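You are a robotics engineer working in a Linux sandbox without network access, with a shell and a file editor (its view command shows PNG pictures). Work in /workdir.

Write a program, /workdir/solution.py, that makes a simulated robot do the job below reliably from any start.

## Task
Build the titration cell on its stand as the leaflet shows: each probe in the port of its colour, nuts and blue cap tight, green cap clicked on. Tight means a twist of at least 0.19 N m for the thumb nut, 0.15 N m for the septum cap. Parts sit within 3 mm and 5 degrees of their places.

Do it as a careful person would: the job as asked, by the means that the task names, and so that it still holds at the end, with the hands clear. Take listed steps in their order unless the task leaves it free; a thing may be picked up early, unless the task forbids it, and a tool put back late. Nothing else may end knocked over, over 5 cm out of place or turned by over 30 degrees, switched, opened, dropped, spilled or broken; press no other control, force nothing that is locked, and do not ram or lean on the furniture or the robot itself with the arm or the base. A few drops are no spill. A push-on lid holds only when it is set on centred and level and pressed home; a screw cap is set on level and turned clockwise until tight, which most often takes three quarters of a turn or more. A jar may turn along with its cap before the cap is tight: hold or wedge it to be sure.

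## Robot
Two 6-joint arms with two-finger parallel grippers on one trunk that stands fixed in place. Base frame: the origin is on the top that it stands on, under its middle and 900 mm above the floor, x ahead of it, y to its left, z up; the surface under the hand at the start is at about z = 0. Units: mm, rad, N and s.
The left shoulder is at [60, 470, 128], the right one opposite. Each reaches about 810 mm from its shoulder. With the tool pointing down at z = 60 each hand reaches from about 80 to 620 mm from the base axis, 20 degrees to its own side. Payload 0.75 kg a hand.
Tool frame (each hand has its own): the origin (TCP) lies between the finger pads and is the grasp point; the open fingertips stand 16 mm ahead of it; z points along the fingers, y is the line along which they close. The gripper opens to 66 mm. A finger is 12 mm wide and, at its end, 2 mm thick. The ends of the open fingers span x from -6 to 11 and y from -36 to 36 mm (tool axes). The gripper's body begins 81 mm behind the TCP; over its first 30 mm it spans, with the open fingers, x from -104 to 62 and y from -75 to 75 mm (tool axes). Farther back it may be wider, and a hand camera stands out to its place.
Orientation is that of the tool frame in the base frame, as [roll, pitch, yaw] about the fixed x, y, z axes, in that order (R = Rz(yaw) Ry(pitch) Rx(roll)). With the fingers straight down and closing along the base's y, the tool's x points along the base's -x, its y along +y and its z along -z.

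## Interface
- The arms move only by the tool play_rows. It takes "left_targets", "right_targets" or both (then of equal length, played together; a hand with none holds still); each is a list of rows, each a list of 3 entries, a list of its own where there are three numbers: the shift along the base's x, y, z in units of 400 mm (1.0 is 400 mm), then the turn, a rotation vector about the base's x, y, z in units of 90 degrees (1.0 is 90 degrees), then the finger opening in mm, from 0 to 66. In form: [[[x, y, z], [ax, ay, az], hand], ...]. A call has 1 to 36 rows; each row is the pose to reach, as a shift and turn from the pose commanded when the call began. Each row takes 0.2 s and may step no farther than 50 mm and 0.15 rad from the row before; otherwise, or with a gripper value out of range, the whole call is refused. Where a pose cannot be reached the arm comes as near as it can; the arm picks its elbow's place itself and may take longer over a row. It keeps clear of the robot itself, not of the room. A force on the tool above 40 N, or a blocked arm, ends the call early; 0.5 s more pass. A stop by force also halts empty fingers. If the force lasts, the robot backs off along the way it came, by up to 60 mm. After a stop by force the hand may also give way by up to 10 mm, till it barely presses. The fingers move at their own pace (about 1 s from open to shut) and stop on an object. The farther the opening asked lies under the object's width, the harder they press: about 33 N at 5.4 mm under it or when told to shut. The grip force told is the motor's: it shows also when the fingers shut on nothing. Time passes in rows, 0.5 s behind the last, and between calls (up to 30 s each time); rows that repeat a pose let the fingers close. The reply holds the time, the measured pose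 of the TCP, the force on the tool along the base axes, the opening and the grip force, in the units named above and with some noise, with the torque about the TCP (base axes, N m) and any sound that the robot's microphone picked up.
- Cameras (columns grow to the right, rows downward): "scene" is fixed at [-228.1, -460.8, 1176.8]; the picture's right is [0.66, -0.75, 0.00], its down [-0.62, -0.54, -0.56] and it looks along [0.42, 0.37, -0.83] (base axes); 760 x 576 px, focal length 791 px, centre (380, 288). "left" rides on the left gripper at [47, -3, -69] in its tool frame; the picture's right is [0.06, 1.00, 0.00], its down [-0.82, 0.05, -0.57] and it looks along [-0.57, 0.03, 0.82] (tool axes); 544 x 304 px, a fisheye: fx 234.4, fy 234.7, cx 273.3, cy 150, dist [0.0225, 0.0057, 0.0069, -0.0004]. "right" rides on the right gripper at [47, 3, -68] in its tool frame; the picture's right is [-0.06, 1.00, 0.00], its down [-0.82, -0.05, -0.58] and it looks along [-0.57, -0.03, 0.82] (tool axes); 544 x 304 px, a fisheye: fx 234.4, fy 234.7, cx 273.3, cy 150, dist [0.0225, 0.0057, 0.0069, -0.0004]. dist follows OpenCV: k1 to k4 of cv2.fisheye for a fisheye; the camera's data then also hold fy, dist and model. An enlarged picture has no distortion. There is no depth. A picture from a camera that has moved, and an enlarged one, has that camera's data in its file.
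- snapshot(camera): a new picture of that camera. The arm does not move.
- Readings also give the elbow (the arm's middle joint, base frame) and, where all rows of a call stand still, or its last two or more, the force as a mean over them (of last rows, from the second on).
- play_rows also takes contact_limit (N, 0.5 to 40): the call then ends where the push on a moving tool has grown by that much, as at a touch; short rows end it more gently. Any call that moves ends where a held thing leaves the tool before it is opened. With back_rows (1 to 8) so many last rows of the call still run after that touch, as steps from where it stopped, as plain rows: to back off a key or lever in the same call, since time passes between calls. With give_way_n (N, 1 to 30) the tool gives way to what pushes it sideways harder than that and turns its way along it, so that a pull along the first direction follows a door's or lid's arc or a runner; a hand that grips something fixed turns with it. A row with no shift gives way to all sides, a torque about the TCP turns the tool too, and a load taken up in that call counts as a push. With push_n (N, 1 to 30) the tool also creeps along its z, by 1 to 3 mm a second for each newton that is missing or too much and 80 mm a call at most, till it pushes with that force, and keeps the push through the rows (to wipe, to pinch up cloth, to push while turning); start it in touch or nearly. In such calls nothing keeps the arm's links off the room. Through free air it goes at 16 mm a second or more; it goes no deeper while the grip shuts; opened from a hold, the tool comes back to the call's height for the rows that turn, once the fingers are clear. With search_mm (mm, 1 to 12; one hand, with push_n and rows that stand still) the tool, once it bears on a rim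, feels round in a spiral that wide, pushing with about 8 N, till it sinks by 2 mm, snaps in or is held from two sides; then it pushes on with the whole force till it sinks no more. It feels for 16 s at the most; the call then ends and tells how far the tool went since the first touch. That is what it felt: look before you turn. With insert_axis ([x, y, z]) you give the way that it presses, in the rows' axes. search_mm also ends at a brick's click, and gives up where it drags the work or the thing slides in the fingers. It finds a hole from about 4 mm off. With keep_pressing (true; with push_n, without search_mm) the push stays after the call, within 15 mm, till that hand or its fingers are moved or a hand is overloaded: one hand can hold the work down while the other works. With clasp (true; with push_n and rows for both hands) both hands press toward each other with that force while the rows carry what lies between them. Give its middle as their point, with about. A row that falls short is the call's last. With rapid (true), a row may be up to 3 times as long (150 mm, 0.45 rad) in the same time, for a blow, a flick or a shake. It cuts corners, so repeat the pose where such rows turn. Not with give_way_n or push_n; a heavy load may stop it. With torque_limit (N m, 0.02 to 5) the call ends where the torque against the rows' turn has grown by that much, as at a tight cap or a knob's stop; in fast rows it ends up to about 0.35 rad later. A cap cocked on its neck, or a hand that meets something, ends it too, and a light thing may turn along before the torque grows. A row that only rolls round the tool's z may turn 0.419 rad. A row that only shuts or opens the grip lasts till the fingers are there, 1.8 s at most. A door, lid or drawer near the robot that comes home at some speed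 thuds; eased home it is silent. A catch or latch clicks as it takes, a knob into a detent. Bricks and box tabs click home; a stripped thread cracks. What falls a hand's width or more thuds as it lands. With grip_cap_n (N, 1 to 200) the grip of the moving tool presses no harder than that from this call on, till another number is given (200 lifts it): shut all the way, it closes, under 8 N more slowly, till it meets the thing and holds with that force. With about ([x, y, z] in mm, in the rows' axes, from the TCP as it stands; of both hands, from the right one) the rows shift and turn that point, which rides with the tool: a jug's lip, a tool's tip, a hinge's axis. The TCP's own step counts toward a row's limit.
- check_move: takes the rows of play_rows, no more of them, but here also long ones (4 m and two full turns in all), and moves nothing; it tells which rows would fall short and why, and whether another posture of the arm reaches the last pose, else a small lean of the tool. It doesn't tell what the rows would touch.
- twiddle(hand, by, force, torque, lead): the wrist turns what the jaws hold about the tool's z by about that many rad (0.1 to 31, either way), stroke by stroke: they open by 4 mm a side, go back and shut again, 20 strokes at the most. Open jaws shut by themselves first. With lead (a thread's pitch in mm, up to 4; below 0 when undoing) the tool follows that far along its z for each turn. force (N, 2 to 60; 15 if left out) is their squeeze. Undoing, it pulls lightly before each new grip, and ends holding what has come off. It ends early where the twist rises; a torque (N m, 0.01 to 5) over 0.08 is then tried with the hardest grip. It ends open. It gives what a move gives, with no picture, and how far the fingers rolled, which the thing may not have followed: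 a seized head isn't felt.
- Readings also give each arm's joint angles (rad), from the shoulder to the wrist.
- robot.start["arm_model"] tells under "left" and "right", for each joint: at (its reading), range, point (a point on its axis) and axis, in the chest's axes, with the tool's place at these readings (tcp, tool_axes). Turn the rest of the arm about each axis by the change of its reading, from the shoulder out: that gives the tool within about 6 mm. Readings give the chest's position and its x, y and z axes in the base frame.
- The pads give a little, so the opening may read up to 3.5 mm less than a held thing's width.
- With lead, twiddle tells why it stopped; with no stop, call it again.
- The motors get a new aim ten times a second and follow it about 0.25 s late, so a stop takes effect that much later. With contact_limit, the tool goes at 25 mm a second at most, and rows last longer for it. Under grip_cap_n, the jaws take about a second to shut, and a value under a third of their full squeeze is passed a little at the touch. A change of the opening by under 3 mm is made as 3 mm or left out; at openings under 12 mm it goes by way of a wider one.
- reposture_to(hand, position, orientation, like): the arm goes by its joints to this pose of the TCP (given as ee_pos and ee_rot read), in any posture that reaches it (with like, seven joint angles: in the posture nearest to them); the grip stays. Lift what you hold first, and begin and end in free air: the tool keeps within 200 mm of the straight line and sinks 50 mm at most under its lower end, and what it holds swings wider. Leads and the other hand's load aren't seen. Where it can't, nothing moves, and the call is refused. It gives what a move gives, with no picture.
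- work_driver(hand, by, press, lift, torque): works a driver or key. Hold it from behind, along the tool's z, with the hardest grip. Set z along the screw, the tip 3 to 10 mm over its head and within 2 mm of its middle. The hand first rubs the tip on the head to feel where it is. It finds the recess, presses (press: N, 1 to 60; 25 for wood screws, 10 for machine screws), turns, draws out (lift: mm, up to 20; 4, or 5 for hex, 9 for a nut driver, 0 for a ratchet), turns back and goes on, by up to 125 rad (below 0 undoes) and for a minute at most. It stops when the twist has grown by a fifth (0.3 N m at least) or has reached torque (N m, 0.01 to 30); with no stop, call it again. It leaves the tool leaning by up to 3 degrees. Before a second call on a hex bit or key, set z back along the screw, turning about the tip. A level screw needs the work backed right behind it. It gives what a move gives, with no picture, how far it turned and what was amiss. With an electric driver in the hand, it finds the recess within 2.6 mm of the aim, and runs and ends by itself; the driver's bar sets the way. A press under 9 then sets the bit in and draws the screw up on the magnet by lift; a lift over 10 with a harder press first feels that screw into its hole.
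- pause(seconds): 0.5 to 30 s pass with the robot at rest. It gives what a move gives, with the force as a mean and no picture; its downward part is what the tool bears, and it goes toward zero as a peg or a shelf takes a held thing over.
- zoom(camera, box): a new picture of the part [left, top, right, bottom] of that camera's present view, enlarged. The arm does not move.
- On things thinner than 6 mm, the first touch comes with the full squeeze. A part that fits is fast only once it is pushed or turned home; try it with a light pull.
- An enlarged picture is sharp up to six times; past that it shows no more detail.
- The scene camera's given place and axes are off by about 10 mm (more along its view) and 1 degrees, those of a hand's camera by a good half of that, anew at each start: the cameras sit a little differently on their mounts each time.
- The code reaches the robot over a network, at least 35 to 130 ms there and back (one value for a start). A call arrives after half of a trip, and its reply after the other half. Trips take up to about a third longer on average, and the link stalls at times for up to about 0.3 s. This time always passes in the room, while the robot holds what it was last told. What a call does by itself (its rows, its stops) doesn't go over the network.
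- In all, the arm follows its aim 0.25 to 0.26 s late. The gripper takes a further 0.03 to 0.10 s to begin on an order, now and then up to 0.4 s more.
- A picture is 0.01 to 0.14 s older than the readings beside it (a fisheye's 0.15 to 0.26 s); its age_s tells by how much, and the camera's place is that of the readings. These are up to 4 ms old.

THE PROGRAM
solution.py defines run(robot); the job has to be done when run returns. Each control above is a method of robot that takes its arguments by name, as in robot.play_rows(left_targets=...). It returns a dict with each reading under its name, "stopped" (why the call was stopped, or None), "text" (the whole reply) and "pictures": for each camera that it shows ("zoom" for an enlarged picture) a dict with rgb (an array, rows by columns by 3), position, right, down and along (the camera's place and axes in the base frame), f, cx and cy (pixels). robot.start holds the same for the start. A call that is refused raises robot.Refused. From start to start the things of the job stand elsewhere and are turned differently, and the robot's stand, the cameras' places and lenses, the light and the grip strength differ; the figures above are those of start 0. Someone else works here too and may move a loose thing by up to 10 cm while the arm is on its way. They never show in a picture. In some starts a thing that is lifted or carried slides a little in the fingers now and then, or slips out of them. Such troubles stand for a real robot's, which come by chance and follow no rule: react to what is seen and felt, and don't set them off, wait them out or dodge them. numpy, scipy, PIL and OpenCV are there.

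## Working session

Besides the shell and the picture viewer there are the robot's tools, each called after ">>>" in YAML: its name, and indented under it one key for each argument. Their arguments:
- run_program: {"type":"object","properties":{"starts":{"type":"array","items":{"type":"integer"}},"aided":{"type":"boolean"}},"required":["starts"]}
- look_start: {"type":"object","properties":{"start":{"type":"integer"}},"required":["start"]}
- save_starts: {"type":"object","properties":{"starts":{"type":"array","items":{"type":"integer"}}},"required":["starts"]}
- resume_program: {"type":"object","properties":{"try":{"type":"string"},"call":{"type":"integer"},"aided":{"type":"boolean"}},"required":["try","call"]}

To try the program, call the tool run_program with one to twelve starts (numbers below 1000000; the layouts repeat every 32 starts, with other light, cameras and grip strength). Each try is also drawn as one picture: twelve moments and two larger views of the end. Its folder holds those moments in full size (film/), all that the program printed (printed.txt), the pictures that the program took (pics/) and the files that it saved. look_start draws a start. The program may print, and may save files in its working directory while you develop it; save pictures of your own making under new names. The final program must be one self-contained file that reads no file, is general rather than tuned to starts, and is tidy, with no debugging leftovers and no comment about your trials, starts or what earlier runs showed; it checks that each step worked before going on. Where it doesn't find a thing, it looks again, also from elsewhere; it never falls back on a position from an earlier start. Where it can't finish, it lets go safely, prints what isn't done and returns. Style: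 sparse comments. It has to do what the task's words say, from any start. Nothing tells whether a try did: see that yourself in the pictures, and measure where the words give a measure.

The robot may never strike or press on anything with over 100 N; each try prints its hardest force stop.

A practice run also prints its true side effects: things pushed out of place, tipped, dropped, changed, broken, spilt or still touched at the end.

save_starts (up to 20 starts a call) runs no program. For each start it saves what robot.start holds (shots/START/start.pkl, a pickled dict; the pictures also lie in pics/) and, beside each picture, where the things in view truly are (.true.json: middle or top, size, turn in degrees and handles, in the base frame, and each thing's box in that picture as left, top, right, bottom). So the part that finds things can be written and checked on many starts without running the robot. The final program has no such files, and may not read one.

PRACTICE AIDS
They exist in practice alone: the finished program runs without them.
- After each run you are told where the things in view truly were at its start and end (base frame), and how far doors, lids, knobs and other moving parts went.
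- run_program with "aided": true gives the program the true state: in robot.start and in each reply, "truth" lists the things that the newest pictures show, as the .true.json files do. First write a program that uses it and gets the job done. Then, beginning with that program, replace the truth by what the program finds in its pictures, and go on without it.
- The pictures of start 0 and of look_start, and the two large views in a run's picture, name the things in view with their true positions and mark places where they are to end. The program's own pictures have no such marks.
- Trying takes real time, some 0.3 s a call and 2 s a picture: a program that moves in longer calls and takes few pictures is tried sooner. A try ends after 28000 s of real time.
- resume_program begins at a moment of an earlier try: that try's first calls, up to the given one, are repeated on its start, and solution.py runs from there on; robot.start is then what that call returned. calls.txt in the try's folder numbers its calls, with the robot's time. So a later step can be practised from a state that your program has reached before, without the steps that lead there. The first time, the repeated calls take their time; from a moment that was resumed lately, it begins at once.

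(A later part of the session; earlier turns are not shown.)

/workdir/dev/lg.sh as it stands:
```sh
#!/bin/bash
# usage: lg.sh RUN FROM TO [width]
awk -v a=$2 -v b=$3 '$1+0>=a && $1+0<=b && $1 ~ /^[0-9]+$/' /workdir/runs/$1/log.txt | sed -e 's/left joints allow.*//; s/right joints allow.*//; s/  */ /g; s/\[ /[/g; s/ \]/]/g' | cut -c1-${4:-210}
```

```bash
cd /workdir; R=$(ls runs | grep ^036_); bash dev/sm.sh $R | cut -c1-1900
```

```text
== 036_start11: The cell is built. calls 854 cpu 42 real 3274 
[40 DRAG [ 0. 66.] [60. 0.] ['glass'] [187. 203.] -92]; 40 glass l0 s0.7; 74 centring ring l12 e-0 s-1.1 <+. t0.2 a1.3 z-0.5>; 99 glass l0 e2 s-0.7 <+. t0.2 a1.1 z-0.7>; 125 cross l24 s0.4; 147 cross l13 s-1.1 <+. t0.3 a2.5 z-0.8>; 173 cross l13 s-0.9 <+. t0.5 a1.5 z-0.6>; 200 seal ring l0 e3 [221 FEEL 3.39] e-2 s-3.5 <+. t6.9 a7.9 z4.0>; 230 seal ring l0 e-0 s-0.5 <+. t0.1 a2.0 z-0.7>; 252 seal ring l0 e-1 s-0.6 <+. t0.1 a1.1 z-0.8>; 276 head l0 [295 trouble stopped in row 5 (left hand): the force on the tool changed by as much as was aske] e12 s6.9 <+. t0.1 a0.3 z-0.9>; 301 nut l0 e-0 s-1.6 T5.55 F; 357 nut l45 e5 e-1 s-1.8; 381 nut l0 T5.55 F; 422 nut r33 e1 s-1.1; 449 nut l0 T5.55 F; 494 nut l0 T0.82 T; 514 nut l0 T0.32 T; 539 nut l0 T0.48 T; 568 nut l0 T0.07 T; 589 septum r0 s0.1; 613 septum l0 e0 s-1.4 <+. t0.1 a0.4 z-0.1>; 639 blue cap l40 e5 s0.5; 660 blue cap l0 T1.40 F; 680 blue cap l0 T0.70 T; 701 dosing tip l33 e0 s0.2 <+. t0.3 a0.3 z0.5>; 728 electrode l40 e2 s-1.0 <+. t0.3 a0.3 z-0.2>; 755 drain tube l12 e-0 s0.1 <+. t0.3 a0.1 z0.3>; 778 drying tube l24 e1 s0.8 <+. t0.2 a0.1 z0.2>; 801 green cap r0 s-0.1; 827 green cap l0 e2 HEARD:snap s-0.5 <+. t0.2 a0.6 z-0.1>
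== 036_start16: The cell is built. calls 775 cpu 40 real 3228 
; 40 centring ring l12 e2 s-1.2 <++ t0.3 a0.6 z-0.9>; 65 glass l12 e1 s-0.8 <+. t0.3 a1.4 z-0.7>; 89 cross r0 s-0.6; 111 cross l13 s-0.7 <+. t0.2 a2.0 z-0.7>; 137 cross l13 s-0.5 <+. t1.2 a1.7 z-0.7>; 160 seal ring l0 e-0 s-0.7 <++ t0.1 a1.3 z-1.1>; 185 head l0 [201 trouble stopped in row 6 (left hand): the force on the tool changed by as much as was aske] e10 s5.8 <++ t0.1 a0.4 z-1.4>; 207 nut l0 e0 s-1.6 T5.55 F; 260 nut l12 e0 s-1.9; 283 nut l0 T5.55 F; 323 nut l33 e5 e-1 s-2.5; 345 nut l0 T5.55 F; 385 nut l0 T0.97 T; 414 nut l0 T0.28 T; 443 nut l0 T0.29 T; 473 nut l0 T0.01 T; 488 septum l0 e5 [509 FEEL 5.23] e5 e6 [520 FEEL 5.27] e6 e6 [530 FEEL 5.47] e5 [532 trouble the septum does not go in] s-1.1; 548 septum l12 e-1 s-1.0 <+. t0.1 a0.3 z-0.0>; 571 blue cap l12 e6 s4.0; 591 blue cap l0 T1.40 F; 612 blue cap l0 T0.65 T; 629 drain tube l24 e-0 s-0.2 <+. t0.1 a0.2 z0.3>; 652 dosing tip r40 e13 s5.2 <+. t1.3 a0.1 z3.2>; 680 dosing tip r40 e1 s0.9 <+. t0.4 a0.4 z0.6>; 695 drying tube l24 e1 s0.5 <+. t0.2 a0.1 z0.4>; 724 electrode l52 e1 s-0.8 <.. t0.0 a0.0 z0.0>; 752 green cap l12 e3 HEARD:snap s0.1 <+. t0.2 a0.3 z0.2>
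== 036_start19: The cell is built. calls 700 cpu 40 real 2695 
[38 DRAG [ 0. 66.] [ 30. -15.] [] [198. -26.] -107]; 52 centring ring l12 e-0 s-1.6 <++ t0.4 a0.8 z-0.7>; 80 glass l0 e1 s-0.4 <+. t0.2 a1.5 z-0.8>; 109 cross r15* s-1.2; 134 cross r13 [138 trouble the cross was not where it had been]; 138 cross r13 s-0.8 <+. t0.6 a0.8 z-0.3>; 162 seal ring l0 e0 s-0.9 <++ t0.1 a0.2 z-1.0>; 188 head l12 e3 s-0.9 <+. t0.2 a0.7 z-0.8>; 215 nut r12 e1 s-2.5; 239 nut r0 T5.55 F; 279 nut r24 [284 FIND nut] [293 trouble the nut was not where it had been]; 293 nut r24 e2 s-2.4; 314 nut r0 T5.55 F; 354 nut r0 e1 s-2.2 T5.55 F; 412 nut r0 T0.61 T; 431 nut r0 T0.33 T; 459 nut r0 T0.34 T; 484 nut r0 T0.01 T; 499 septum r12 e4 e-1 s-1.0 <++ t0.1 a0.6 z-0.3>; 527 blue cap r0 e6 s4.5 T1.40 F; 564 blue cap r0 T0.66 T; 581 electrode r0 e-0 s-0.7 <-+ t0.3 a0.2 z0.1>; 603 dosing tip r12 e0 s-0.4 <++ t0.2 a0.2 z-0.1>; 625 drying tube r0 e-0 s-0.5 <++ t0.3 a0.4 z-0.1>; 647 drain tube r0 e1 s-0.0 <-+ t0.1 a0.0 z0.0>; 672 green cap r24 e1 HEARD:snap s-4.0 <++ t0.4 a0.2 z0.2>
== 036_start2: The cell is built. calls 696 cpu 33 real 2732 
; 38 centring ring l12 e1 s-0.6 <++ t0.1 a0.4 z-0.7>; 62 glass l0 e1 s-0.5 <+. t0.2 a1.5 z-0.5>; 85 cross r33 s0.6; 110 cross l13 s-0.4 <+. t0.9 a1.0 z-0.6>; 136 seal ring l0 e0 s-0.2 <++ t0.2 a1.4 z-0.6>; 157 head l0 e14 s14.4 <++ t0.2 a0.7 z14.0>; 183 head l0 e0 s-0.7 <++ t0.1 a0.3 z-0.6>; 197 nut l24 e1 s-1.1; 216 nut l0 T5.55 F; 256 nut r33 e8 [280 FEEL 5.99] e-1 s-1.6; 284 nut l0 T5.55 F; 328 nut r0 e1 s-0.4 T5.55 F; 387 nut r0 T0.72 T; 414 nut l0 T0.31 T; 439 nut l0 T0.36 T; 467 nut l0 T0.04 T; 483 septum r24 e2 s1.3 <++ t0.3 a0.3 z-0.5>; 512 blue cap l12 e7 s3.0; 535 blue cap l0 T1.40 F; 555 blue cap l0 T0.64 T; 572 electrode r24 e-0 s-0.7 <++ t0.1 a0.1 z-0.0>;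 599 dosing tip r33 e2 s-0.4 <+- t0.2 a0.3 z0.1>; 621 drying tube r33 e1 s0.1 <++ t0.3 a0.2 z0.2>; 645 drain tube r24 e2 s-0.1 <++ t0.2 a0.3 z0.1>; 667 green cap l24 e2 HEARD:snap s-1.0 <++ t0.1 a0.2 z0.1>
== 036_start35: The cell is built. calls 892 cpu 51 real 3161 
[40 DRAG [ 57. -33.] [-225. -285.] ['head', 'seal ring', 'glass', 'nut'] [ 709. -125.] -100]; 40 head r0 s-0.2; 59 seal ring r0 s0.3; 81 glass r40 s-1.4; 103 nut r12 s0.4 [139 DRAG [ 57. -33.] [-150. -180.] [] [ 635. -220.] -100] [152 DRAG [ 57. -33.] [-75. -75.] [] [ 561. -311.] -101]; 165 centring ring r12 e-1 s-1.0 <++ t0.1 a0.9 z-1.2>; 193 glass r0 e1 s-1.0 <+. t0.2 a1.0 z-0.9>; 216 cross r13 s-1.1 <+. t0.4 a0.8 z0.1>; 241 seal ring r0 e0 s-0.5 <++ t0.1 a0.2 z-0.8>; 265 head r0 e2 s-0.5 <++ t0.2 a0.5 z-0.5>; 293 nut r0 e4 s0.1 T5.55 F; 347 nut r12 e2 s-1.8; 366 nut r0 T5.55 F; 406 nut l0 [415 FIND nut] [416 trouble the nut was not where it had been]; 416 nut l12 s-0.0; 439 nut r0 e2 s-1.8 T5.55 F; 496 nut r0 T0.75 T; 517 nut r0 T0.46 T; 548 nut r0 T0.41 T; 584 nut r0 T0.01 T; 599 septum l32* s0.3; 622 septum r0 e2 s1.4 <++ t0.2 a0.3 z-0.3>; 650 blue cap r12 e7 s4.2; 669 blue cap r0 T1.40 F; 690 blue cap r0 T0.66 T; 709 green cap r0 s-0.2; 731 rack l0; 747 drain tube r12 e0 s-0.1 <++ t0.1 a0.4 z-0.1>; 773 drying tube r24 e1 s-0.1 <++ t0.2 a0.5 z-0.1>; 801 dosing tip r33 e0 s-0.1 <++ t0.3 a0.5 z0.0>; 829 electrode r40 e0 s-0.2 <+- t0.1 a0.3 z0.1>; 854 green cap r0 e2 HEARD:snap s-0.1 <++ t0.1 a0.4 z0.2>; 876 rack l0
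== 036_start37: The cell is built. calls 781 cpu 44 real 2871 
; 40 centring ring l12 e2 s-0.6 <++ t0.0 a0.6 z-1.0>; 68 glass l0 e0 s-0.8 <+. t0.2 a0.9 z-0.5>; 96 cross l87* [102 FIND cross] [112 trouble the cross was not where it had been]; 112 cross r33 s-0.5; 134 cross l13 s1.4 <+. t0.6 a1.9 z-0.6>; 164 seal ring l0 e-1 s-1.0 <++ t0.0 a1.2 z-1.0>; 186 head l0 e0 s-1.1 <++ t0.1 a0.5 z-1.0>; 212 nut r48* s-0.7; 235 nut l12 e2 s-2.3; 261 nut l0 T5.55 F; 303 nut r45 e0 s-1.8; 329 nut l0 T5.55 F; 373 nut r33 e6 e-1 s-1.7; 397 nut l0 T5.55 F; 440 nut l0 T0.80 T; 459 nut l0 T0.30 T; 486 nut l0 T0.42 T; 520 nut l0 [536 trouble the fingers creep off what they turn]; 538 nut l0 T0.06 T; 557 septum l24 e1 s0.8 <++ t0.3 a0.4 z-0.3>; 582 blue cap r40 e7 s0.1; 607 blue cap l0 T1.40 F; 630 blue cap l0 T0.65 T; 648 drain tube l24 e0 s-0.5 <++ t0.1 a0.3 z-0.1>; 673 drying tube l33 e0 s-0.0 <++ t0.1 a0.4 z0.0>; 698 dosing tip l45 e13 s12.7 <-+ t1.1 a0.3 z1.2>; 727 electrode r40 e0 s-0.2 <.+ t0.0 a0.5 z-0.1>; 755 green cap l0 e4 HEARD:snap s-2.2 <++ t0.2 a0.4 z0.2>
== 036_start42: The cell is built. calls 641 cpu 30 real 2558 
; 38 centring ring r12 e-0 s-1.1 <++ t0.1 a0.3 z-0.6>; 66 glass l24 e1 s0.2 <+. t0.3 a0.8 z0.1>; 95 cross r13 s-0.3 <+. t0.5 a1.3 z-0.2>; 124 seal ring l12 e-0 s-0.1 <++ t0.3 a1.2 z-0.5>; 151 head l24 e14 s8.3 <++ t0.1 a1.0 z-0.2>; 176 nut r0 e2 s-1.0 T5.55 F; 230 nut r0 e1 s-1.1; 250 nut r0 T5.55 F; 290 nut r0 e3 s1.8 T5.55 F; 345 nut r0 T0.85 T; 364 nut r0 T0.22 T; 389 nut r0 T0.45 T; 419 nut r0 T0.02 T; 436 septum l24 e3 s0.6 <++ t0.1 a0.5 z-0.0>; 462 blue cap r12 e5 s0.1; 485 blue cap r0 T1.40 F; 505 blue cap r0 T0.66 T; 524 electrode r0 e0 s-0.0 <++ t0.2 a0.3 z0.2>; 546 dosing tip r12 e2 s-0.0 <++ t0.3 a0.1 z0.2>; 571 drying tube r12 e4 s-0.1 <++ t0.3 a0.2 z0.0>;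 592 drain tube r0 e1 s0.7 <-+ t0.2 a0.1 z-0.0>; 617 green cap r12 e1 HEARD:snap s-0.2 <++ t0.3 a0.5 z0.2>
== 036_start46: The cell is built. calls 731 cpu 38 real 2708 
; 40 centring ring l12 e-0 s-0.8 <-+ t0.3 a0.9 z-0.5>; 64 glass l0 e1 s0.1 <+. t0.0 a1.4 z-0.3>; 87 cross l34* s-0.3; 105 cross l13 s-0.5 <+. t0.1 a0.8 z0.0>; 129 seal ring l0 e0 s-0.1 <++ t0.1 a0.3 z-0.7>; 152 head l0 [168 trouble stopped in row 6 (left hand): the force on the tool changed by as much as was aske] e13 s5.9 <++ t0.0 a0.6 z-0.9>; 174 nut l0 e2 s-1.5; 192 nut l0 T5.55 F; 233 nut l24 e6 e2 s-0.9; 256 nut l0 T5.55 F; 296 nut l24 e6 e0 s-1.2; 315 nut l0 T5.55 F; 355 nut l0 T0.81 T; 376 nut l0 T0.35 T; 402 nut l0 T0.31 T; 428 nut l0 T0.03 T; 444 septum r33 s0.3; 472 septum l24 e1 s0.4 <+. t0.3 a0.4 z-0.2>; 500 blue cap l12 e7 s4.3; 518 blue cap l0 T1.40 F; 538 blue cap l0 T0.64 T; 555 rack r0; 569 dosing tip l33 e2 s0.1 <+. t0.3 a0.2 z0.4>; 594 electrode l40 e0 s0.3 <+. t0.1 a0.0 z-0.4>; 616 drain tube l12 e1 s0.2 <+- t0.2 a0.2 z0.5>; 642 drying tube l12 e1 s0.8 <++ t0.3 a0.4 z0.5>; 666 green cap r0 s0.7; 690 green cap l12 e2 HEARD:snap s-0.3 <+. t0.1 a0.2 z-0.1>; 715 rack r0
== 036_start47: The cell is built. calls 969 cpu 52 real 3602 
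[40 DRAG [ 57. -33.] [-270. -120.] ['centring ring', 'glass', 'septum'] [ 732. -147.] -104]; 40 centring ring r0 s-0.2; 62 glass r0 s0.1; 82 septum r24 s-0.2 [122 DRAG [ 57. -33.] [-180. -75.] [] [ 652. -196.] -117] [135 DRAG [ 57. -33.] [-90. -30.] [] [ 565. -240.] -123]; 148 centring ring r12 e2 s-1.5 <++ t0.1 a0.4 z-1.1>; 175 glass r0 e4 [194 FEEL 4.30] e4 e3 s3.3 <+. t0.2 a1.2 z-1.0>; 210 cross l24 [220 trouble the cross has slipped out of the fingers] [220 FIND cross]; 221 cross r13 s-0.8 <+. t0.1 a0.4 z-0.2>; 246 seal ring r12 [253 FIND seal ring] [254 trouble the seal ring was not where it had been]; 254 seal ring r45 [263 trouble there is no room for the hand] s-0.1; 275 seal ring r45 e-1 s-1.1 <++ t0.1 a0.2 z-1.4>; 297 head r0 e13 s13.0 <++ t0.1 a1.1 z13.1>; 320 head r0 e-1 s-1.5 <++ t0.1 a0.6 z-1.2>; 333 nut l40 s-0.0; 355 nut r0 e2 s-1.2 T5.55 F; 411 nut l12 s0.9; 431 nut r0 e4 s-0.1 T5.55 F; 489 nut l12 s1.5; 512 nut r0 e2 s-2.2; 536 nut r0 T5.55 F; 576 nut r0 T0.76 T; 597 nut r0 T0.42 T; 618 nut r0 T0.78 T; 654 nut r0 T0.00 T; 669 septum r0 e4 e0 s0.3 <++ t0.6 a0.4 z-0.4>; 696 blue cap l12 s0.1; 722 blue cap r0 e6 s1.9 T1.40 F; 760 blue cap r0 T0.67 T; 779 rack l0; 792 drain tube r12 e2 s-0.3 <++ t0.2 a0.4 z-0.2>; 821 drying tube r12 e-0 s-0.3 <++ t0.3 a0.3 z-0.2>; 847 dosing tip r33 e-0 s-0.1 <++ t0.3 a0.3 z-0.0>; 874 electrode r40 e0 s0.0 <.+ t0.3 a0.2 z-0.1>; 902 green cap l0 s1.3; 925 green cap r12 e3 HEARD:snap s-0.4 <++ t0.1 a0.6 z0.2>; 951 rack l0
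== 036_start49: The cell is built. calls 941 cpu 51 real 3535 
[40 DRAG [-57. -33.] [-225. -225.] ['centring ring', 'nut'] [647. 16.] 3]; 40 centring ring r0 s0.8; 61 nut r12 s0.3 [98 DRAG [-57. -33.] [-150. -150.] [] [568. -50.] 10] [111 DRAG [-57. -33.] [-60. -90.] [] [ 488. -122.] 14]; 124 centring ring r12 e0 s-1.4 <++ t0.1 a0.5 z-1.3>; 150 glass r51* s1.2; 171 glass r0 e1 s-0.7 <+. t0.2 a1.3 z-0.8>; 200 cross r12 s0.0; 222 cross r13 s-1.2 <+. t0.4 a1.8 z-0.5>; 245 cross r13 s-0.9 <+. t0.4 a0.9 z-1.0>; 267 seal ring r24 e-0 s-1.1 <++ t0.1 a0.2 z-1.2>; 288 head r0 e1 s-1.1 <++ t0.0 a0.5 z-1.3>; 312 nut r0 e1 s-2.3 T5.55 F; 365 nut l12 s-3.0; 388 nut r0 e1 s-2.2 T5.55 F; 445 nut l12 s-1.2; 467 nut r0 e3 s0.5; 489 nut r0 T5.55 F; 529 nut r0 T0.84 T; 554 nut r0 T0.39 T; 586 nut r0 T0.32 T; 615 nut r0 T0.01 T; 630 septum l12 s-1.6; 654 septum r0 e2 s2.0 <++ t0.6 a0.5 z-0.3>; 681 blue cap l12 s-1.3; 701 blue cap r0 e8 s5.8; 723 blue cap r0 T1.40 F; 743 blue cap r0 T0.71 T; 760 rack l0; 774 dosing tip r33 e0 s-0.1 <++ t0.1 a0.3 z-0.1>; 804 electrode r45 e2 s0.2 <+- t0.2 a0.2 z-0.4>; 828 drain tube r12 e2 s0.2 <++ t0.1 a0.4 z-0.1>; 850 drying tube r12 e4 s0.1 <++ t0.1 a0.4 z-0.0>; 872 green cap l24 s0.0; 896 green cap r12 e1 HEARD:snap s0.1 <++ t0.2 a0.2 z0.2>; 924 rack l0
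== 036_start50: The cell is built. calls 743 cpu 34 real 2885 
; 40 centring ring l12 e-0 s-0.8 <-+ t0.2 a0.7 z-1.0>; 63 glass l0 e1 s-1.0 <+. t0.0 a1.4 z-0.7>; 86 cross r40 s-0.9; 112 cross l13 s-1.1 <+. t0.3 a1.9 z-0.3>; 140 seal ring l0 e1 s-4.6 <++ t0.0 a2.4 z-1.2>; 166 seal ring l0 e2 e2 s1.4 <++ t4.8 a3.4 z2.7>; 188 seal ring l0 e-1 s-1.3 <++ t0.1 a0.7 z-1.2>; 215 head l0 e2 s-0.3 <++ t0.2 a0.4 z-1.2>; 239 nut l0 e1 s-2.5 T5.55 F; 294 nut l40 e2 s-2.4; 315 nut l0 T5.55 F; 355 nut r24 e5 e2 s-0.9; 381 nut l0 T5.55 F; 425 nut l0 T0.83 T; 447 nut l0 T0.33 T; 477 nut l0 T0.44 T; 509 nut l0 T0.01 T; 525 septum l24 e4 e2 s1.6 <++ t0.1 a0.5 z-0.3>; 551 blue cap l33 e6 s3.4; 570 blue cap l0 T1.40 F; 590 blue cap l0 T0.63 T; 608 drain tube l24 e1 s-0.9 <++ t0.0 a0.1 z-0.2>; 631 drying tube l24 e1 s0.1 <++ t0.2 a0.4 z0.1>; 659 dosing tip l40 e12 s12.5 <.+ t0.5 a0.4 z0.2>; 686 electrode r40 e-1 s-0.3 <.+ t0.1 a0.2 z-0.2>; 714 green cap l40 e2 HEARD:snap s-7.0 <++ t0.4 a0.2 z0.2>
== 036_start8: The cell is built. calls 744 cpu 35 real 2940 
[39 DRAG [ 57. -33.] [45. 60.] ['septum'] [184. 132.] 87]; 39 septum l24 s-0.2; 79 centring ring l12 e-0 s-1.1 <++ t0.2 a0.7 z-0.8>; 104 glass l0 e1 s-0.5 <+. t0.3 a0.9 z-0.6>; 127 cross l13 s-0.8 <+. t0.2 a0.4 z-0.5>; 149 seal ring l0 e0 s-0.0 <++ t0.2 a0.4 z-1.0>; 170 head l0 [191 trouble stopped in row 6 (left hand): the force on the tool changed by as much as was aske] e14 s13.7 <++ t0.1 a1.0 z13.2>; 197 head l0 [204 trouble stopped in row 4 (left hand): the force on the tool changed by as much as was aske] e8 s8.0 <++ t0.1 a0.5 z-1.1>; 210 nut l0 e2 s-1.7; 228 nut l0 T5.55 F; 268 nut l12 e2 s-1.9; 286 nut l0 T5.55 F; 326 nut r0 s-0.3; 349 nut l12 e1 s-1.8; 371 nut l0 T5.55 F; 411 nut l0 T0.76 T; 432 nut l0 T0.36 T; 462 nut l0 T0.39 T;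 489 nut l0 T0.01 T; 504 septum l24 e0 s-0.5 <++ t0.3 a0.5 z-0.2>; 531 blue cap l12 e5 s3.0; 549 blue cap l0 T1.40 F; 569 blue cap l0 T0.69 T; 586 rack r0; 601 dosing tip l33 e0 s-0.1 <++ t0.4 a0.4 z0.0>; 629 drain tube l12 e0 s0.3 <++ t0.5 a0.3 z0.1>; 651 drying tube l12 e-0 s-0.0 <++ t0.5 a0.6 z-0.1>; 674 electrode l40 e1 s-0.2 <.+ t0.3 a0.2 z0.1>; 703 green cap r45 e2 HEARD:snap s0.6 <+. t0.2 a0.2 z-0.1>; 730 rack r0
```

```bash
cd /workdir; bash dev/lg.sh 036_start11 211 230 200; echo; bash dev/lg.sh 036_start50 149 188 200
```

```text
211 . play l 30 t365 p [230.4 203.1 236.] F [-2.1 3.7 -3.9] Mz -0.04 q-0.00 w 10.40 31.30 
212 . play l 6 t367 p [227.7 198.6 185.6] F [0.5 -0.9 2.3] Mz 0.05 q-0.01 w 10.40 31.40 
213 # l f259 rack98/3 elec94/1 dosi100/0 seal94/0 dryi83/0 blue85/2 nut60/1 stan83/1 glas67/3
213 seal ring true [254. 214. 173.] tilt0 z[167.0, 179.0] est-true [6.7 -6.4 0.1] inhand [-0.2 -0.4 0.1 -0.4 -0.9 -0.1] | stand e [6.9 -6.5 0.8]
214 . play l 6 t369 p [227.4 199.4 150.2] F [0.4 -0.4 1.1] Mz -0.01 q0.01 w 10.40 30.70 
215 # s f2765 rack94/0 nut84/0 stan81/0!(11)
215 seal ring true [253. 216. 138.] tilt0 z[132.0, 144.0] est-true [6.6 -7.4 -0.5] inhand [-0.2 -0.4 0.1 -0.4 -0.9 -0.1] | stand e [6.9 -6.5 0.8]
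216 # l f219 rack100/0 elec96/0 dosi100/0 seal93/0 dryi90/2 nut90/1 stan86/0 glas100/1 cros75/1
216 seal ring true [253. 216. 138.] tilt0 z[131.0, 144.0] est-true [7. -6.9 -0.3] inhand [-0.2 -0.3 -0.2 -0.4 -0.9 -0.1] | stand e [6.9 -6.5 0.8]
217 . play l 3 t371 p [226.6 199.5 144.] F [0.7 -1.5 2.] Mz 0.00 q0.01 w 10.40 31.30 
218 . play l 3 t372 p [226.8 199.2 143.9] F [-0.6 0.4 -0.1] Mz 0.01 q0.01 w 10.40 31.10 
219 . play l 3 t373 p [227.9 199.7 144.2] F [0.3 -0.8 -0.4] Mz 0.04 q0.00 w 10.40 31.20 
220 . play l 6 t375 p [227.6 200.3 135.5] F [0. 0.9 11.4] Mz 0.06 q0.01 w 10.50 31.10 
220 entered 3.45
221 . play l 4 t376 p [227.5 200.5 135.4] F [1.5 -2.7 14.3] Mz 0.07 q0.01 w 10.50 31.30 
221 FEEL 3.39
222 . play l 2 t393 p [227.5 190.7 130.4] F [1.6 -1.4 11.] Mz 0.09 q0.03 w 10.70 31.30 the left tool went since the first touch: [0.2, -10.0, -5.2]
222 entered -1.79
222 entered -1.79
223 . play l 4 t394 p [224.5 189.2 128.8] F [-0.8 -0.5 17.8] Mz 0.07 q0.04 w 10.80 31.20 
223 seated -3.49
224 . play l 2 t396 p [224.2 189. 128.7] F [0.2 1.5 8.5] Mz 0.05 q0.04 w 10.90 31.40 
225 . play l 1 t396 p [223.4 189. 127.1] F [0.6 -1.1 1.3] Mz -0.01 q0.04 w 19.00 0.10 
226 . play l 10 t399 p [220.5 190.7 179.3] F [-0.4 -0.9 -3.1] Mz -0.02 q0.04 w 18.90 0.00 
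227 # l f220 fing91/0 rack100/0 elec92/0 dosi100/0 seal38/20!(46) dryi79/0 nut92/0 nut71/0 stan72/1
227 seal ring true [244. 214. 124.] tilt7 z[111.0, 138.0] est-true [14.8 -5.4 -4.7] | stand e [6.9 -6.5 0.8]
228 # s f3212 rack100/0!(13) nut86/0 stan91/0!(9)
228 seal ring true [244. 214. 124.] tilt7 z[111.0, 138.0] est-true [14.8 -5.4 -4.7] | stand e [6.9 -6.5 0.8]
229 # l f219 fing93/0 rack100/0 elec90/1 dosi100/0 seal93/28 dryi82/0 nut94/0 nut75/0 stan76/0
229 seal ring true [244. 214. 124.] tilt7 z[111.0, 138.0] est-true [7.7 -6.8 -0.7] | stand e [6.8 -6.5 0.8]
230 # s f3260 rack100/0!(13) nut84/0 stan82/0!(9)
230 seal ring true [244. 214. 124.] tilt7 z[111.0, 138.0] est-true [7.7 -6.8 -0.7] | stand e [6.8 -6.5 0.8]
230 ended [(True, False), (False, False)] [-6.61 -1.99 -13.13 1.61 -7.77 4.04]
230 PICK seal ring left slope 0 [252. 207. 123.]

149 . play l 31 t294 p [189. 127.4 186.7] F [0.4 0.3 2.3] Mz 0.01 q0.11 w 9.60 29.80 
150 # l f225 rack100/2 elec87/0 dosi100/0 seal31/3!(59) blue100/0 nut58/2 stan70/0 glas100/0 cros89/4
150 seal ring true [217. 148. 152.] tilt22 z[124.0, 180.0] est-true [5. -1.4 21.6] inhand [-0.1 -0.2 0.1 -0.6 -0.5 0.2] | stand e [1.7 -4.7 0.8]
151 # l f219 rack100/0 elec90/0 dosi100/0 seal28/0!(58) blue100/0 nut58/1 stan66/0 glas100/0 cros72/2
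151 seal ring true [217. 148. 152.] tilt22 z[124.0, 180.0] est-true [4.9 -1.4 21.4] inhand [-0.1 -0.2 0.1 -0.6 -0.5 0.2] | stand e [1.7 -4.7 0.8]
152 # l f219 rack100/0 elec90/1 dosi100/0 seal30/0!(60) blue100/0 nut56/0 stan65/0 glas100/0 cros77/1
152 seal ring true [217. 148. 152.] tilt22 z[123.0, 180.0] est-true [4.8 -1.4 21.3] inhand [-0.1 -0.2 0.1 -0.6 -0.5 0.2] | stand e [1.7 -4.7 0.8]
153 . play l 6 t297 p [189.1 124.2 151.7] F [-1.1 -1.6 3.4] Mz -0.01 q0.12 w 9.20 29.60 
154 # s f2277 seal100/10 nut94/0 stan74/2
154 seal ring true [220. 147. 126.] tilt11 z[109.0, 142.0] est-true [0.3 -5.5 -0.6] inhand [-10.8 0.6 0.5 1.3 -4.1 -12.7] | stand e [1.7 -4.7 0.8]
155 # l f219 rack100/0 elec93/1 dosi100/0 seal95/3 blue100/0 stan75/1 glas98/0 cros73/5
155 seal ring true [220. 147. 126.] tilt11 z[109.0, 142.0] est-true [1.1 -4.9 -1.3] inhand [-10.8 0.6 0.9 0.4 -3.1 -12.8] | stand e [1.7 -4.7 0.8]
156 . play l 8 t300 p [186. 129. 151.3] F [1.4 -6.3 0.3] Mz 0.03 q0.14 w 9.20 30.00 
157 . play l 5 t301 p [185.6 128.9 151.] F [1. -5.5 1.2] Mz 0.03 q0.14 w 9.20 30.40 
158 . play l 5 t303 p [185.3 129.1 150.5] F [1.3 -6.5 -0.2] Mz 0.05 q0.14 w 9.20 30.60 
159 . play l 5 t304 p [185.2 130.7 150.7] F [0.8 -6. 0.4] Mz 0.01 q0.14 w 9.20 29.80 
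160 . play l 7 t306 p [185.6 128.7 141.5] F [0.1 -1.3 2.3] Mz 0.06 q0.15 w 9.20 30.00 left hand out of reach, approached as far as the arm can: row 4 (row 4: the arm would meet the robot's body; short
160 entered 0.82
161 . play l 4 t307 p [179.9 127.5 136.6] F [-1. -3.6 11.7] Mz 0.03 q0.15 w 9.00 30.40 
161 seated -4.56
162 . play l 2 t308 p [179.4 127.3 136.4] F [-1.1 0. 9.4] Mz 0.00 q0.15 w 9.00 30.10 left hand out of reach, approached as far as the arm can: row 1 (row 1: the arm would meet the robot's body; short 
163 . play l 1 t309 p [180.2 129.2 132.5] F [-0.1 -1.4 2.1] Mz 0.00 q0.14 w 19.00 0.10 
164 . play l 10 t312 p [179.9 134.4 177.9] F [0.1 -0.2 -4.6] Mz 0.00 q0.11 w 19.00 0.10 
165 # l f265 fing99/0 rack100/1 elec100/0 dosi100/0 seal100/3 blue100/0 gree100/1 stan61/1
165 seal ring true [219. 149. 119.] tilt0 z[113.0, 125.0] est-true [1.3 -3.9 -0.4] | stand e [1.7 -4.7 0.8]
166 # s f2846 seal97/3 nut97/0 stan77/3
166 seal ring true [219. 149. 119.] tilt0 z[113.0, 125.0] est-true [1. -4. -0.8] | stand e [1.7 -4.7 0.9]
166 ended [(True, False), (True, False)] [-0.03 -0.01 24.83 1.2 -2.12 -1.2]
166 PICK seal ring left slope 0 [220. 145. 118.]
167 . play l 6 t314 p [185.6 130.5 200.3] F [0.4 -1.8 -1.8] Mz 0.03 q0.04 w 19.00 0.10 
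168 # l f344 fing98/0 rack100/1 seal100/0 blue100/0 gree100/0 nut100/0 stan69/1
168 seal ring true [219. 149. 119.] tilt0 z[113.0, 125.0] est-true [1. -4. -0.8] | stand e [1.6 -4.8 0.9]
169 . play l 6 t316 p [185.9 128.4 148.6] F [-0.3 3.1 1.4] Mz 0.03 q0.03 w 19.00 0.20 
170 # l f264 fing100/0 rack100/0 elec100/0 dosi100/0 seal100/0 blue99/0 gree100/1 stan61/0
170 seal ring true [219. 149. 119.] tilt0 z[113.0, 125.0] est-true [0.9 -4. -0.8] | stand e [1.6 -4.8 0.9]
171 . play l 4 t318 p [185.1 129.4 132.2] F [0.5 -1.9 1.8] Mz 0.01 q0.02 w 19.00 0.00 
172 . play l 1 t319 p [184.9 129.9 131.7] F [0.1 1.8 2.4] Mz -0.05 q0.02 w 9.00 30.10 
172 PLACE seal ring [222.2 146.12 113.38]
173 . play l 11 t321 p [185. 130. 201.4] F [0.1 0.3 -3.5] Mz -0.02 q0.02 w 9.00 29.80 
174 # s f751 rack99/0 elec95/0 drai100/0 dosi100/0 seal100/1 dryi82/0 blue98/0 gree100/0 nut100/0 nut96/0 nut100/0 stan71/0
174 seal ring true [218. 151. 189.] tilt0 z[183.0, 195.0] est-true [0.8 -4.8 -0.8] inhand [0.3 -0.3 0.3 -0.7 -0.7 0.2] | stand e [1.6 -4.8 0.9]
175 . play l 3 t323 p [190.3 127.8 189.] F [0. -0.6 2.6] Mz 0.03 q0.10 w 9.00 30.50 
176 # l f225 rack100/0 elec81/0 dosi100/0 seal91/2 blue100/0 nut100/0 stan72/0 glas100/4 cros41/0!(42)
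176 seal ring true [221. 152. 176.] tilt0 z[170.0, 182.0] est-true [1.7 -5. -0.1] inhand [0.1 -0.1 0.2 -1.4 -0.6 0.6] | stand e [1.7 -4.8 0.9]
177 . play l 6 t325 p [190.3 126. 150.3] F [0.8 -1.4 2.5] Mz 0.04 q0.11 w 9.00 30.10 
178 # s f2277 seal100/1 nut94/0 stan73/2
178 seal ring true [222. 150. 138.] tilt0 z[131.0, 144.0] est-true [0.6 -4.4 -1.] inhand [0. -0.1 0.2 -1.3 -0.6 0.5] | stand e [1.7 -4.8 0.9]
179 # l f219 rack100/0 elec91/1 dosi100/0 seal92/0 blue100/0 stan78/2 glas100/1 cros34/0!(82)
179 seal ring true [222. 150. 138.] tilt0 z[131.0, 144.0] est-true [0.9 -4.7 -1.] inhand [-0.1 -0. 0.3 -1.4 -0.6 0.6] | stand e [1.7 -4.8 0.9]
180 . play l 3 t327 p [190.3 126.6 144.3] F [0.3 -2.1 1.9] Mz 0.01 q0.11 w 9.00 29.80 
181 . play l 6 t328 p [191.1 124. 134.8] F [1.3 -3.1 8.] Mz 0.00 q0.11 w 9.20 29.60 
181 entered 2.37
182 . play l 4 t330 p [190.9 123.8 134.5] F [-0.9 0.6 8.5] Mz 0.04 q0.11 w 9.20 30.50 
182 entered 1.92
183 . play l 4 t331 p [190.4 123.4 134.1] F [-0.2 -0.9 10.6] Mz 0.02 q0.11 w 9.20 29.80 
183 seated 1.43
184 . play l 2 t332 p [190.5 123.8 134.2] F [-0.8 2.3 -0.8] Mz 0.03 q0.11 w 9.20 29.80 
185 . play l 1 t334 p [190.3 124.1 134.4] F [-0.6 3.6 -2.5] Mz 0.00 q0.11 w 19.20 0.00 
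186 . play l 10 t336 p [190.7 126.4 187.5] F [0.5 -0.1 -3.8] Mz -0.01 q0.12 w 19.20 0.10 
187 # l f258 fing98/0 rack98/0 elec90/1 dosi100/0 seal94/24 dryi85/1 blue99/0 nut100/0!(11) stan76/0
187 seal ring true [222. 149. 123.] tilt5 z[111.0, 135.0] est-true [1. -4.4 -1.] | stand e [1.7 -4.8 0.9]
188 # s f3004 seal99/1 nut100/0!(14) stan71/2
188 seal ring true [222. 149. 123.] tilt5 z[111.0, 135.0] est-true [1.1 -4.3 -0.9] | stand e [1.7 -4.8 0.9]
188 ended [(True, False), (True, False)] [3.12 -3.61 30.66 2.08 2.65 2.72]
188 PICK seal ring left slope 0 [223. 145. 122.]
```

```bash
cd /workdir; bash dev/lg.sh 036_start16 488 522 190
```

```text
488 # l f219 fing93/0 rack100/0 head95/1 nut83/1 nut84/0 sept100/0 stan81/2
488 nut true [317. 139. 147.] tilt0 z[139.0, 156.0] est-true [-3.3 -0.3 -1.1] | stand e [-3. -0.4 0.2]
488 STEP septum real 2035 cpu 25
488 PICK septum left slope 0 [485. 138. 7.]
489 . play l 23 t867 p [440.5 124.1 142.1] F [-6.7 5.3 -1.4] Mz 0.04 q0.77 w 41.10 0.00 
490 . play l 9 t870 p [489.2 134.4 95.3] F [-7.6 4.9 -2.6] Mz -0.01 q0.01 w 41.10 0.00 
491 # l f508 fing100/0 sept100/0
491 septum true [487. 138. 7.] tilt0 z[0.0, 14.0] est-true [-2.2 -0.4 -0.3] | stand e [-3. -0.4 0.2]
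492 . play l 7 t872 p [488.6 135.5 37.8] F [0.6 0.2 1.9] Mz 0.00 q-0.02 w 41.10 0.00 
493 # l f519 fing100/0 sept100/0
493 septum true [487. 138. 7.] tilt0 z[0.0, 14.0] est-true [-2.2 -0.4 -0.3] | stand e [-3. -0.4 0.2]
494 . play l 4 t874 p [488.6 135.7 21.4] F [0.7 -0.3 2.8] Mz -0.01 q-0.02 w 41.10 0.10 
495 . play l 3 t875 p [487.9 135.9 20.2] F [7.9 -6.8 -2.2] Mz 0.01 q-0.02 w 41.10 0.10 
496 . play l 3 t876 p [488. 134.6 24.9] F [-0.3 0.5 -2.7] Mz -0.02 q-0.02 w 41.10 0.00 
497 . play l 3 t877 p [486.4 136.2 19.1] F [2.3 -1.6 1.6] Mz 0.02 q-0.03 w 41.10 0.00 
498 . play l 1 t879 p [485.8 137.3 16.] F [-2.4 1.6 0.3] Mz -0.01 q-0.03 w 17.20 33.50 
498 PLACE septum [251.41 160.81 148.96]
499 . play l 11 t881 p [484.9 136.4 93.3] F [0. -0.5 -3.9] Mz -0.01 q-0.03 w 17.20 33.10 
500 # s f791 rack100/0 head73/0 elec66/0 drai100/0 dosi100/1 dryi82/0 blue100/0 gree100/0 nut88/0 nut100/0 nut86/0 sept100/0 stan70/0
500 septum true [486. 138. 84.] tilt0 z[77.0, 91.0] est-true [-2.2 -1.1 -0.1] inhand [-0.3 -0.2 0.2 2.3 -2.4 6.1] | stand e [-3. -0.4 0.2]
501 . play l 19 t886 p [250.8 157.7 199.8] F [2.2 -4.7 0.4] Mz -0.01 q0.26 w 17.20 32.40 
502 # l f485 rack100/0!(12) head97/0 nut80/0 nut77/2 nut100/1 sept100/2 stan87/0!(7)
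502 septum true [254. 160. 192.] tilt0 z[185.0, 199.0] est-true [-3.9 -0.7 -2.3] inhand [-1.5 -0.9 0.2 2.6 -2.5 5.6] | stand e [-3. -0.4 0.2]
503 . play l 4 t888 p [252. 158.7 180.9] F [0. 0. 2.4] Mz -0.01 q0.26 w 17.20 32.70 
504 # s f4259 rack94/2 head66/1 dosi100/0 nut92/2 stan58/7!(13)
504 septum true [254. 161. 173.] tilt1 z[166.0, 180.0] est-true [-2.5 -0.3 -2.2] inhand [-1.5 -0.9 0.2 2.6 -2.5 5.6] | stand e [-3. -0.4 0.2]
505 # l f408 rack100/2!(12) head95/0 nut78/0 nut79/1 nut100/0 sept78/0 stan76/0!(8)
505 septum true [254. 161. 173.] tilt1 z[166.0, 180.0] est-true [-2.9 -0.7 -2.2] inhand [-2.1 -1.3 0.2 2.8 -2.6 5.6] | stand e [-3. -0.4 0.2]
506 . play l 3 t890 p [252.1 159.9 176.1] F [0.1 1. 1.3] Mz -0.02 q0.25 w 17.20 33.00 
507 . play l 3 t891 p [251.6 158.6 176.3] F [1.9 -2.1 -1.4] Mz 0.00 q0.25 w 17.20 32.90 
508 . play l 5 t892 p [251.3 159.2 171.5] F [-1.5 1.8 14.9] Mz 0.01 q0.24 w 17.20 33.00 
508 entered 5.25
509 . play l 7 t894 p [251.2 159.3 171.5] F [3.4 -4. 20.2] Mz -0.03 q0.24 w 17.20 33.30 
509 FEEL 5.23
510 . play l 2 t911 p [250.5 157.7 171.4] F [6.1 -4.4 12.8] Mz -0.04 q0.27 w 17.20 32.70 the left tool went since the first touch: [-0.9, -1.5, -0.2]
510 entered 5.24
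511 . play l 4 t913 p [245.4 160.7 173.9] F [0.4 0.7 -2.4] Mz 0.03 q0.27 w 17.20 33.10 
512 . play l 4 t914 p [249.3 154.6 179.9] F [-0.6 -0.1 -3.] Mz -0.01 q0.27 w 17.20 33.10 
513 # s f4259 rack93/2 head67/0 dosi100/0!(11) nut94/1 stan54/5!(13)
513 septum true [252. 157. 172.] tilt2 z[165.0, 179.0] est-true [-3.4 -0.2 -2.3] inhand [-2.1 -1.3 0.2 2.8 -2.6 5.6] | stand e [-2.8 -0.7 0.2]
514 # l f400 rack87/1!(13) head96/0 nut81/0 nut87/1 sept91/1 stan86/0!(7)
514 septum true [252. 157. 172.] tilt2 z[165.0, 180.0] est-true [-3.3 -0.9 -2.3] inhand [-4.9 -1.8 0.2 3. -3.2 5.4] | stand e [-2.9 -0.6 0.2]
515 . play l 6 t916 p [250.1 157.7 175.7] F [-1.4 3.9 -1.6] Mz 0.02 q0.27 w 17.20 33.00 
516 . play l 3 t918 p [251.2 158.2 176.1] F [-2.1 5.4 -1.] Mz -0.02 q0.27 w 17.20 32.70 
517 . play l 3 t919 p [250.8 158. 175.6] F [3.2 -5.7 2.9] Mz 0.01 q0.27 w 17.20 32.70 
518 . play l 3 t920 p [251.5 157.6 175.5] F [2.8 -5.9 1.] Mz 0.01 q0.27 w 17.20 32.70 
519 . play l 5 t922 p [251.2 158.2 171.7] F [-0.9 1.1 16.2] Mz -0.04 q0.27 w 17.20 32.70 
519 entered 5.50
520 . play l 7 t924 p [251.2 158.4 171.5] F [1.6 -0.4 22.8] Mz -0.02 q0.27 w 17.20 32.40 
520 FEEL 5.27
521 . play l 2 t941 p [242. 164.3 172.1] F [8.1 -8.2 9.6] Mz 0.03 q0.30 w 17.20 32.90 the left tool went since the first touch: [-9.1, 6.1, 0.5]
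521 entered 5.93
522 . play l 4 t942 p [235. 168.9 174.6] F [1.5 -1. -3.1] Mz 0.02 q0.29 w 17.20 33.30 
```

```bash
cd /workdir/dev; cat slides.py | head -40; python slides.py $(ls ../runs | grep -E '^03[236]_') 2>&1 | cut -c1-200 | head -70
```

```text
import re,sys,numpy as np
for run in sys.argv[1:]:
    out=[]; cur=None; n=0
    for l in open('/workdir/runs/%s/log.txt'%run):
        if ' PICK ' in l: cur=None; base=None
        m=re.match(r'\s*(\d+)\s+(.*?) true \[(.*?)\] tilt(\d+) z.*? est-true \[(.*?)\]( inhand \[(.*?)\])?',l)
        if not m: continue
        e=np.array(m[5].split(),float)
        if not m[6]: base=e; cur=None; continue
        h=np.array(m[7].split(),float)
        if cur is None: n+=1; cur=[0,0]
        bad=int(m[4])>5 or (base is not None and np.linalg.norm(e-base)>4.5) or np.linalg.norm(h[:2])>5 or np.linalg.norm(h[3:])>3.5
        if bad and not cur[0]: cur[0]=1; out.append('   %s %s tilt%s d%s inhand%s'%(m[1],m[2],m[4],(e-base).round(1) if base is not None else '',h))
    print(run,n,'carries'); print('\n'.join(out)) if out else 0
032_start0 20 carries
   76 glass tilt3 d[-0.2  2.4 -4. ] inhand[ 3.1  2.1 -0.3 -4.7  6.4 -3. ]
   100 cross tilt7 d[-0.6  0.2 -0.5] inhand[ 0.2 -0.1  0.   0.7  0.5  0.6]
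   254 nut tilt0 d[-1.2  0.8  0.9] inhand[ 0.2 -0.1  0.   0.2  1.1  3.4]
   553 blue cap tilt11 d[0.2 1.8 0.2] inhand[-0.1 -0.6 -0.1  0.1 -0.1  0.6]
032_start14 19 carries
   109 cross tilt7 d[ 0.1 -0.2 -2.8] inhand[ 0.1 -0.  -0.1 -0.4 -0.2  0. ]
   479 septum tilt1 d[5.3 1.7 1. ] inhand[-0.8  0.9 -0.3  0.3  0.   1.2]
   604 dosing tip tilt1 d[-0.7 -0.3  0.3] inhand[ 0.2 -0.3 -0.3  1.   0.1  3.5]
032_start15 5 carries
   78 glass tilt0 d[ 1.3  4.1 -3. ] inhand[ 2.   5.9  0.1 -9.9  2.9 -3.1]
   186 glass tilt0 d[ 3.9 -5.3 -4.4] inhand[-3.5 -0.4  0.7  0.3 -8.2 -3.3]
032_start17 23 carries
   55 centring ring tilt0 d[3.4 2.5 1.6] inhand[ 0.2 -0.2 -0.2 -0.6 -0.4  1.9]
   73 nut tilt1 d[ 4.6 -1.3  1.9] inhand[-0.   0.3 -0.1  0.3  0.3  1.3]
   159 glass tilt1 d[ 6.7 -3.5  1.4] inhand[ 0.9 -0.3 -0.2  0.8 -1.9  2.3]
   184 glass tilt0 d[-6.7 -0.4 -5.8] inhand[ 3.7 -1.  -0.1  2.9  7.1 -5.3]
   636 septum tilt0 d[ 2.9 -3.6 -0.8] inhand[ 0.2  0.2  0.   0.3 -0.1  0.1]
   684 blue cap tilt1 d[ 5.6 -2.4 -1. ] inhand[ 0.3 -0.7 -0.3 -0.2  0.1  1.5]
032_start3 21 carries
   102 glass tilt2 d[1.2 4.5 0.5] inhand[ 0.1 -0.2 -0.1  0.7  0.2 -0.9]
   186 glass tilt1 d[ 0.2  1.5 -2.2] inhand[-3.6 -0.8 -0.   3.9 -4.9 -1.7]
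032_start4 23 carries
   59 centring ring tilt0 d[4.5 0.2 0.5] inhand[ 0.1 -0.2 -0.2 -0.6 -0.3  0.4]
   79 glass tilt1 d[ 7.1 -2.2  0.1] inhand[ 0.1 -0.1  0.  -0.3  0.6  0.3]
   161 glass tilt1 d[-1.7  4.5 -1.1] inhand[-0.  -0.   0.   1.1  0.2  0.1]
   254 cross tilt3 d[-8.8  2.7 -0.8] inhand[ 0.   0.   0.5  0.9  0.9 -5.4]
   407 nut tilt1 d[ 5.  -4.4  0.2] inhand[-0.2  0.5  0.1 -0.1 -0.1 -0.6]
   494 nut tilt1 d[ 6.3 -1.8  0. ] inhand[-0.4 -0.4  0.2  0.7  0.1 -1. ]
   700 blue cap tilt0 d[ 4.7 -0.7 -0.3] inhand[-0.  -0.1 -0.1  0.   1.5 -0.3]
   810 dosing tip tilt1 d[4.4 1.  0.1] inhand[-0.5  0.3 -0.3  0.2 -0.8  0.7]
   882 electrode tilt1 d[ 4.9 -0.1 -0.4] inhand[ 0.   0.1  0.2  0.5 -0.4  1. ]
033_start1 17 carries
   526 blue cap tilt11 d[-2.   0.2 -0.7] inhand[ 0.1  0.2 -0.1 -0.6  1.2  0.1]
   711 electrode tilt4 d[ 0.   3.9 -1.1] inhand[ 1.5 -2.7 -0.1  4.9  3.1  0.1]
033_start10 16 carries
   87 glass tilt5 d[ 1.3 -2.8 -1.9] inhand[ 0.4 -0.3 -0.3  1.2  1.7  3.6]
   186 seal ring tilt1 d[-3.7 -2.9  0. ] inhand[-0.1 -0.4 -1.4  0.6  0.4  1.2]
   210 head tilt1 d[-5.2  2.6  3.9] inhand[-0.  -0.2  0.4  0.2  0.2 -0.2]
   629 electrode tilt1 d[2.9 1.5 3.2] inhand[ 1.  -0.4 -0.1  0.4  1.2 -1.6]
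033_start11 1 carries
033_start12 15 carries
   81 glass tilt0 d[-3.9  3.3 -0.5] inhand[-0.2 -0.1 -0.4 -0.5 -0.2  0.7]
033_start13 16 carries
   102 cross tilt18 d[ 1.1  3.  -2.5] inhand[ 0.  -0.   0.2 -0.7  0.  -2.5]
   311 nut tilt1 d[4.3 0.7 0.8] inhand[ 0.8  0.2 -0.   1.2  2.5 -2.6]
   615 electrode tilt0 d[4.  2.3 0.2] inhand[ 0.2 -0.1 -0.1 -0.6 -0.2  0.6]
   657 green cap tilt1 d[ 4.4 -2.4  0.6] inhand[-0.4 -0.8 -0.2  1.2  0.2 -0.4]
033_start15 26 carries
   215 cross tilt7 d[-2.  -1.3  0.4] inhand[ 0.1 -0.  -0.2 -2.6 -1.   3.9]
033_start18 19 carries
   72 glass tilt1 d[1.3 1.1 4.3] inhand[-0.  -0.1  0.2  0.7  0.1  1.8]
033_start36 25 carries
   74 centring ring tilt0 d[ 4.9 -0.8  1.5] inhand[-0.2  0.2 -0.3 -0.5 -0.1  0.3]
   97 glass tilt1 d[ 5.6 -2.7  2.2] inhand[ 0.   0.  -0.1 -0.2 -0.1  0.2]
   170 glass tilt0 d[-6.   3.5  1.3] inhand[-0.   0.1  0.1 -0.6  0.1 -0.1]
   201 cross tilt8 d[-5.1  7.8 -2.5] inhand[ 0.3 -0.3  0.2  3.7  1.5  1.3]
   280 seal ring tilt0 d[-4.4 -2.5 -0.1] inhand[-0.1  0.1 -0.2 -0.7 -0.2 -1.1]
   384 nut tilt2 d[ 4.1 -4.3  1.1] inhand[-0.4  0.1  0.1 -0.3  0.1 -1.4]
   463 nut tilt0 d[ 5.9 -2.6  0.2] inhand[-0.2 -0.3  0.3  1.5  0.4 -0.2]
   777 dosing tip tilt0 d[4.5 0.2 0.1] inhand[ 0.1 -0.2  0.   0.2 -0.1 -0.3]
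033_start5 17 carries
   216 nut tilt2 d[ 0.3 -0.3 -2. ] inhand[-0.2  0.6  0.1 -2.  -0.2 -4.9]
033_start6 17 carries
   319 nut tilt2 d[0.6 1.  0.1] inhand[-0.3  0.6 -0.1  0.7 -2.9  3.7]
   660 electrode tilt0 d[3.2 3.4 0.8] inhand[ 0.2 -0.6  0.3 -0.8 -0.5 -0.6]
033_start7 17 carries
   174 cross tilt1 d[ 3.9  5.8 -1.1] inhand[ 0.1  0.1  0.2  0.1  0.4 -0.2]
   224 head tilt1 d[-5.4  1.9  0.7] inhand[ 0.  -0.2 -0.1  0.3  0.3  2.3]
   315 nut tilt0 d[ 3.8 -2.3  1. ] inhand[-0.  -0.1 -0.3  1.5  0.8 -0.6]
```

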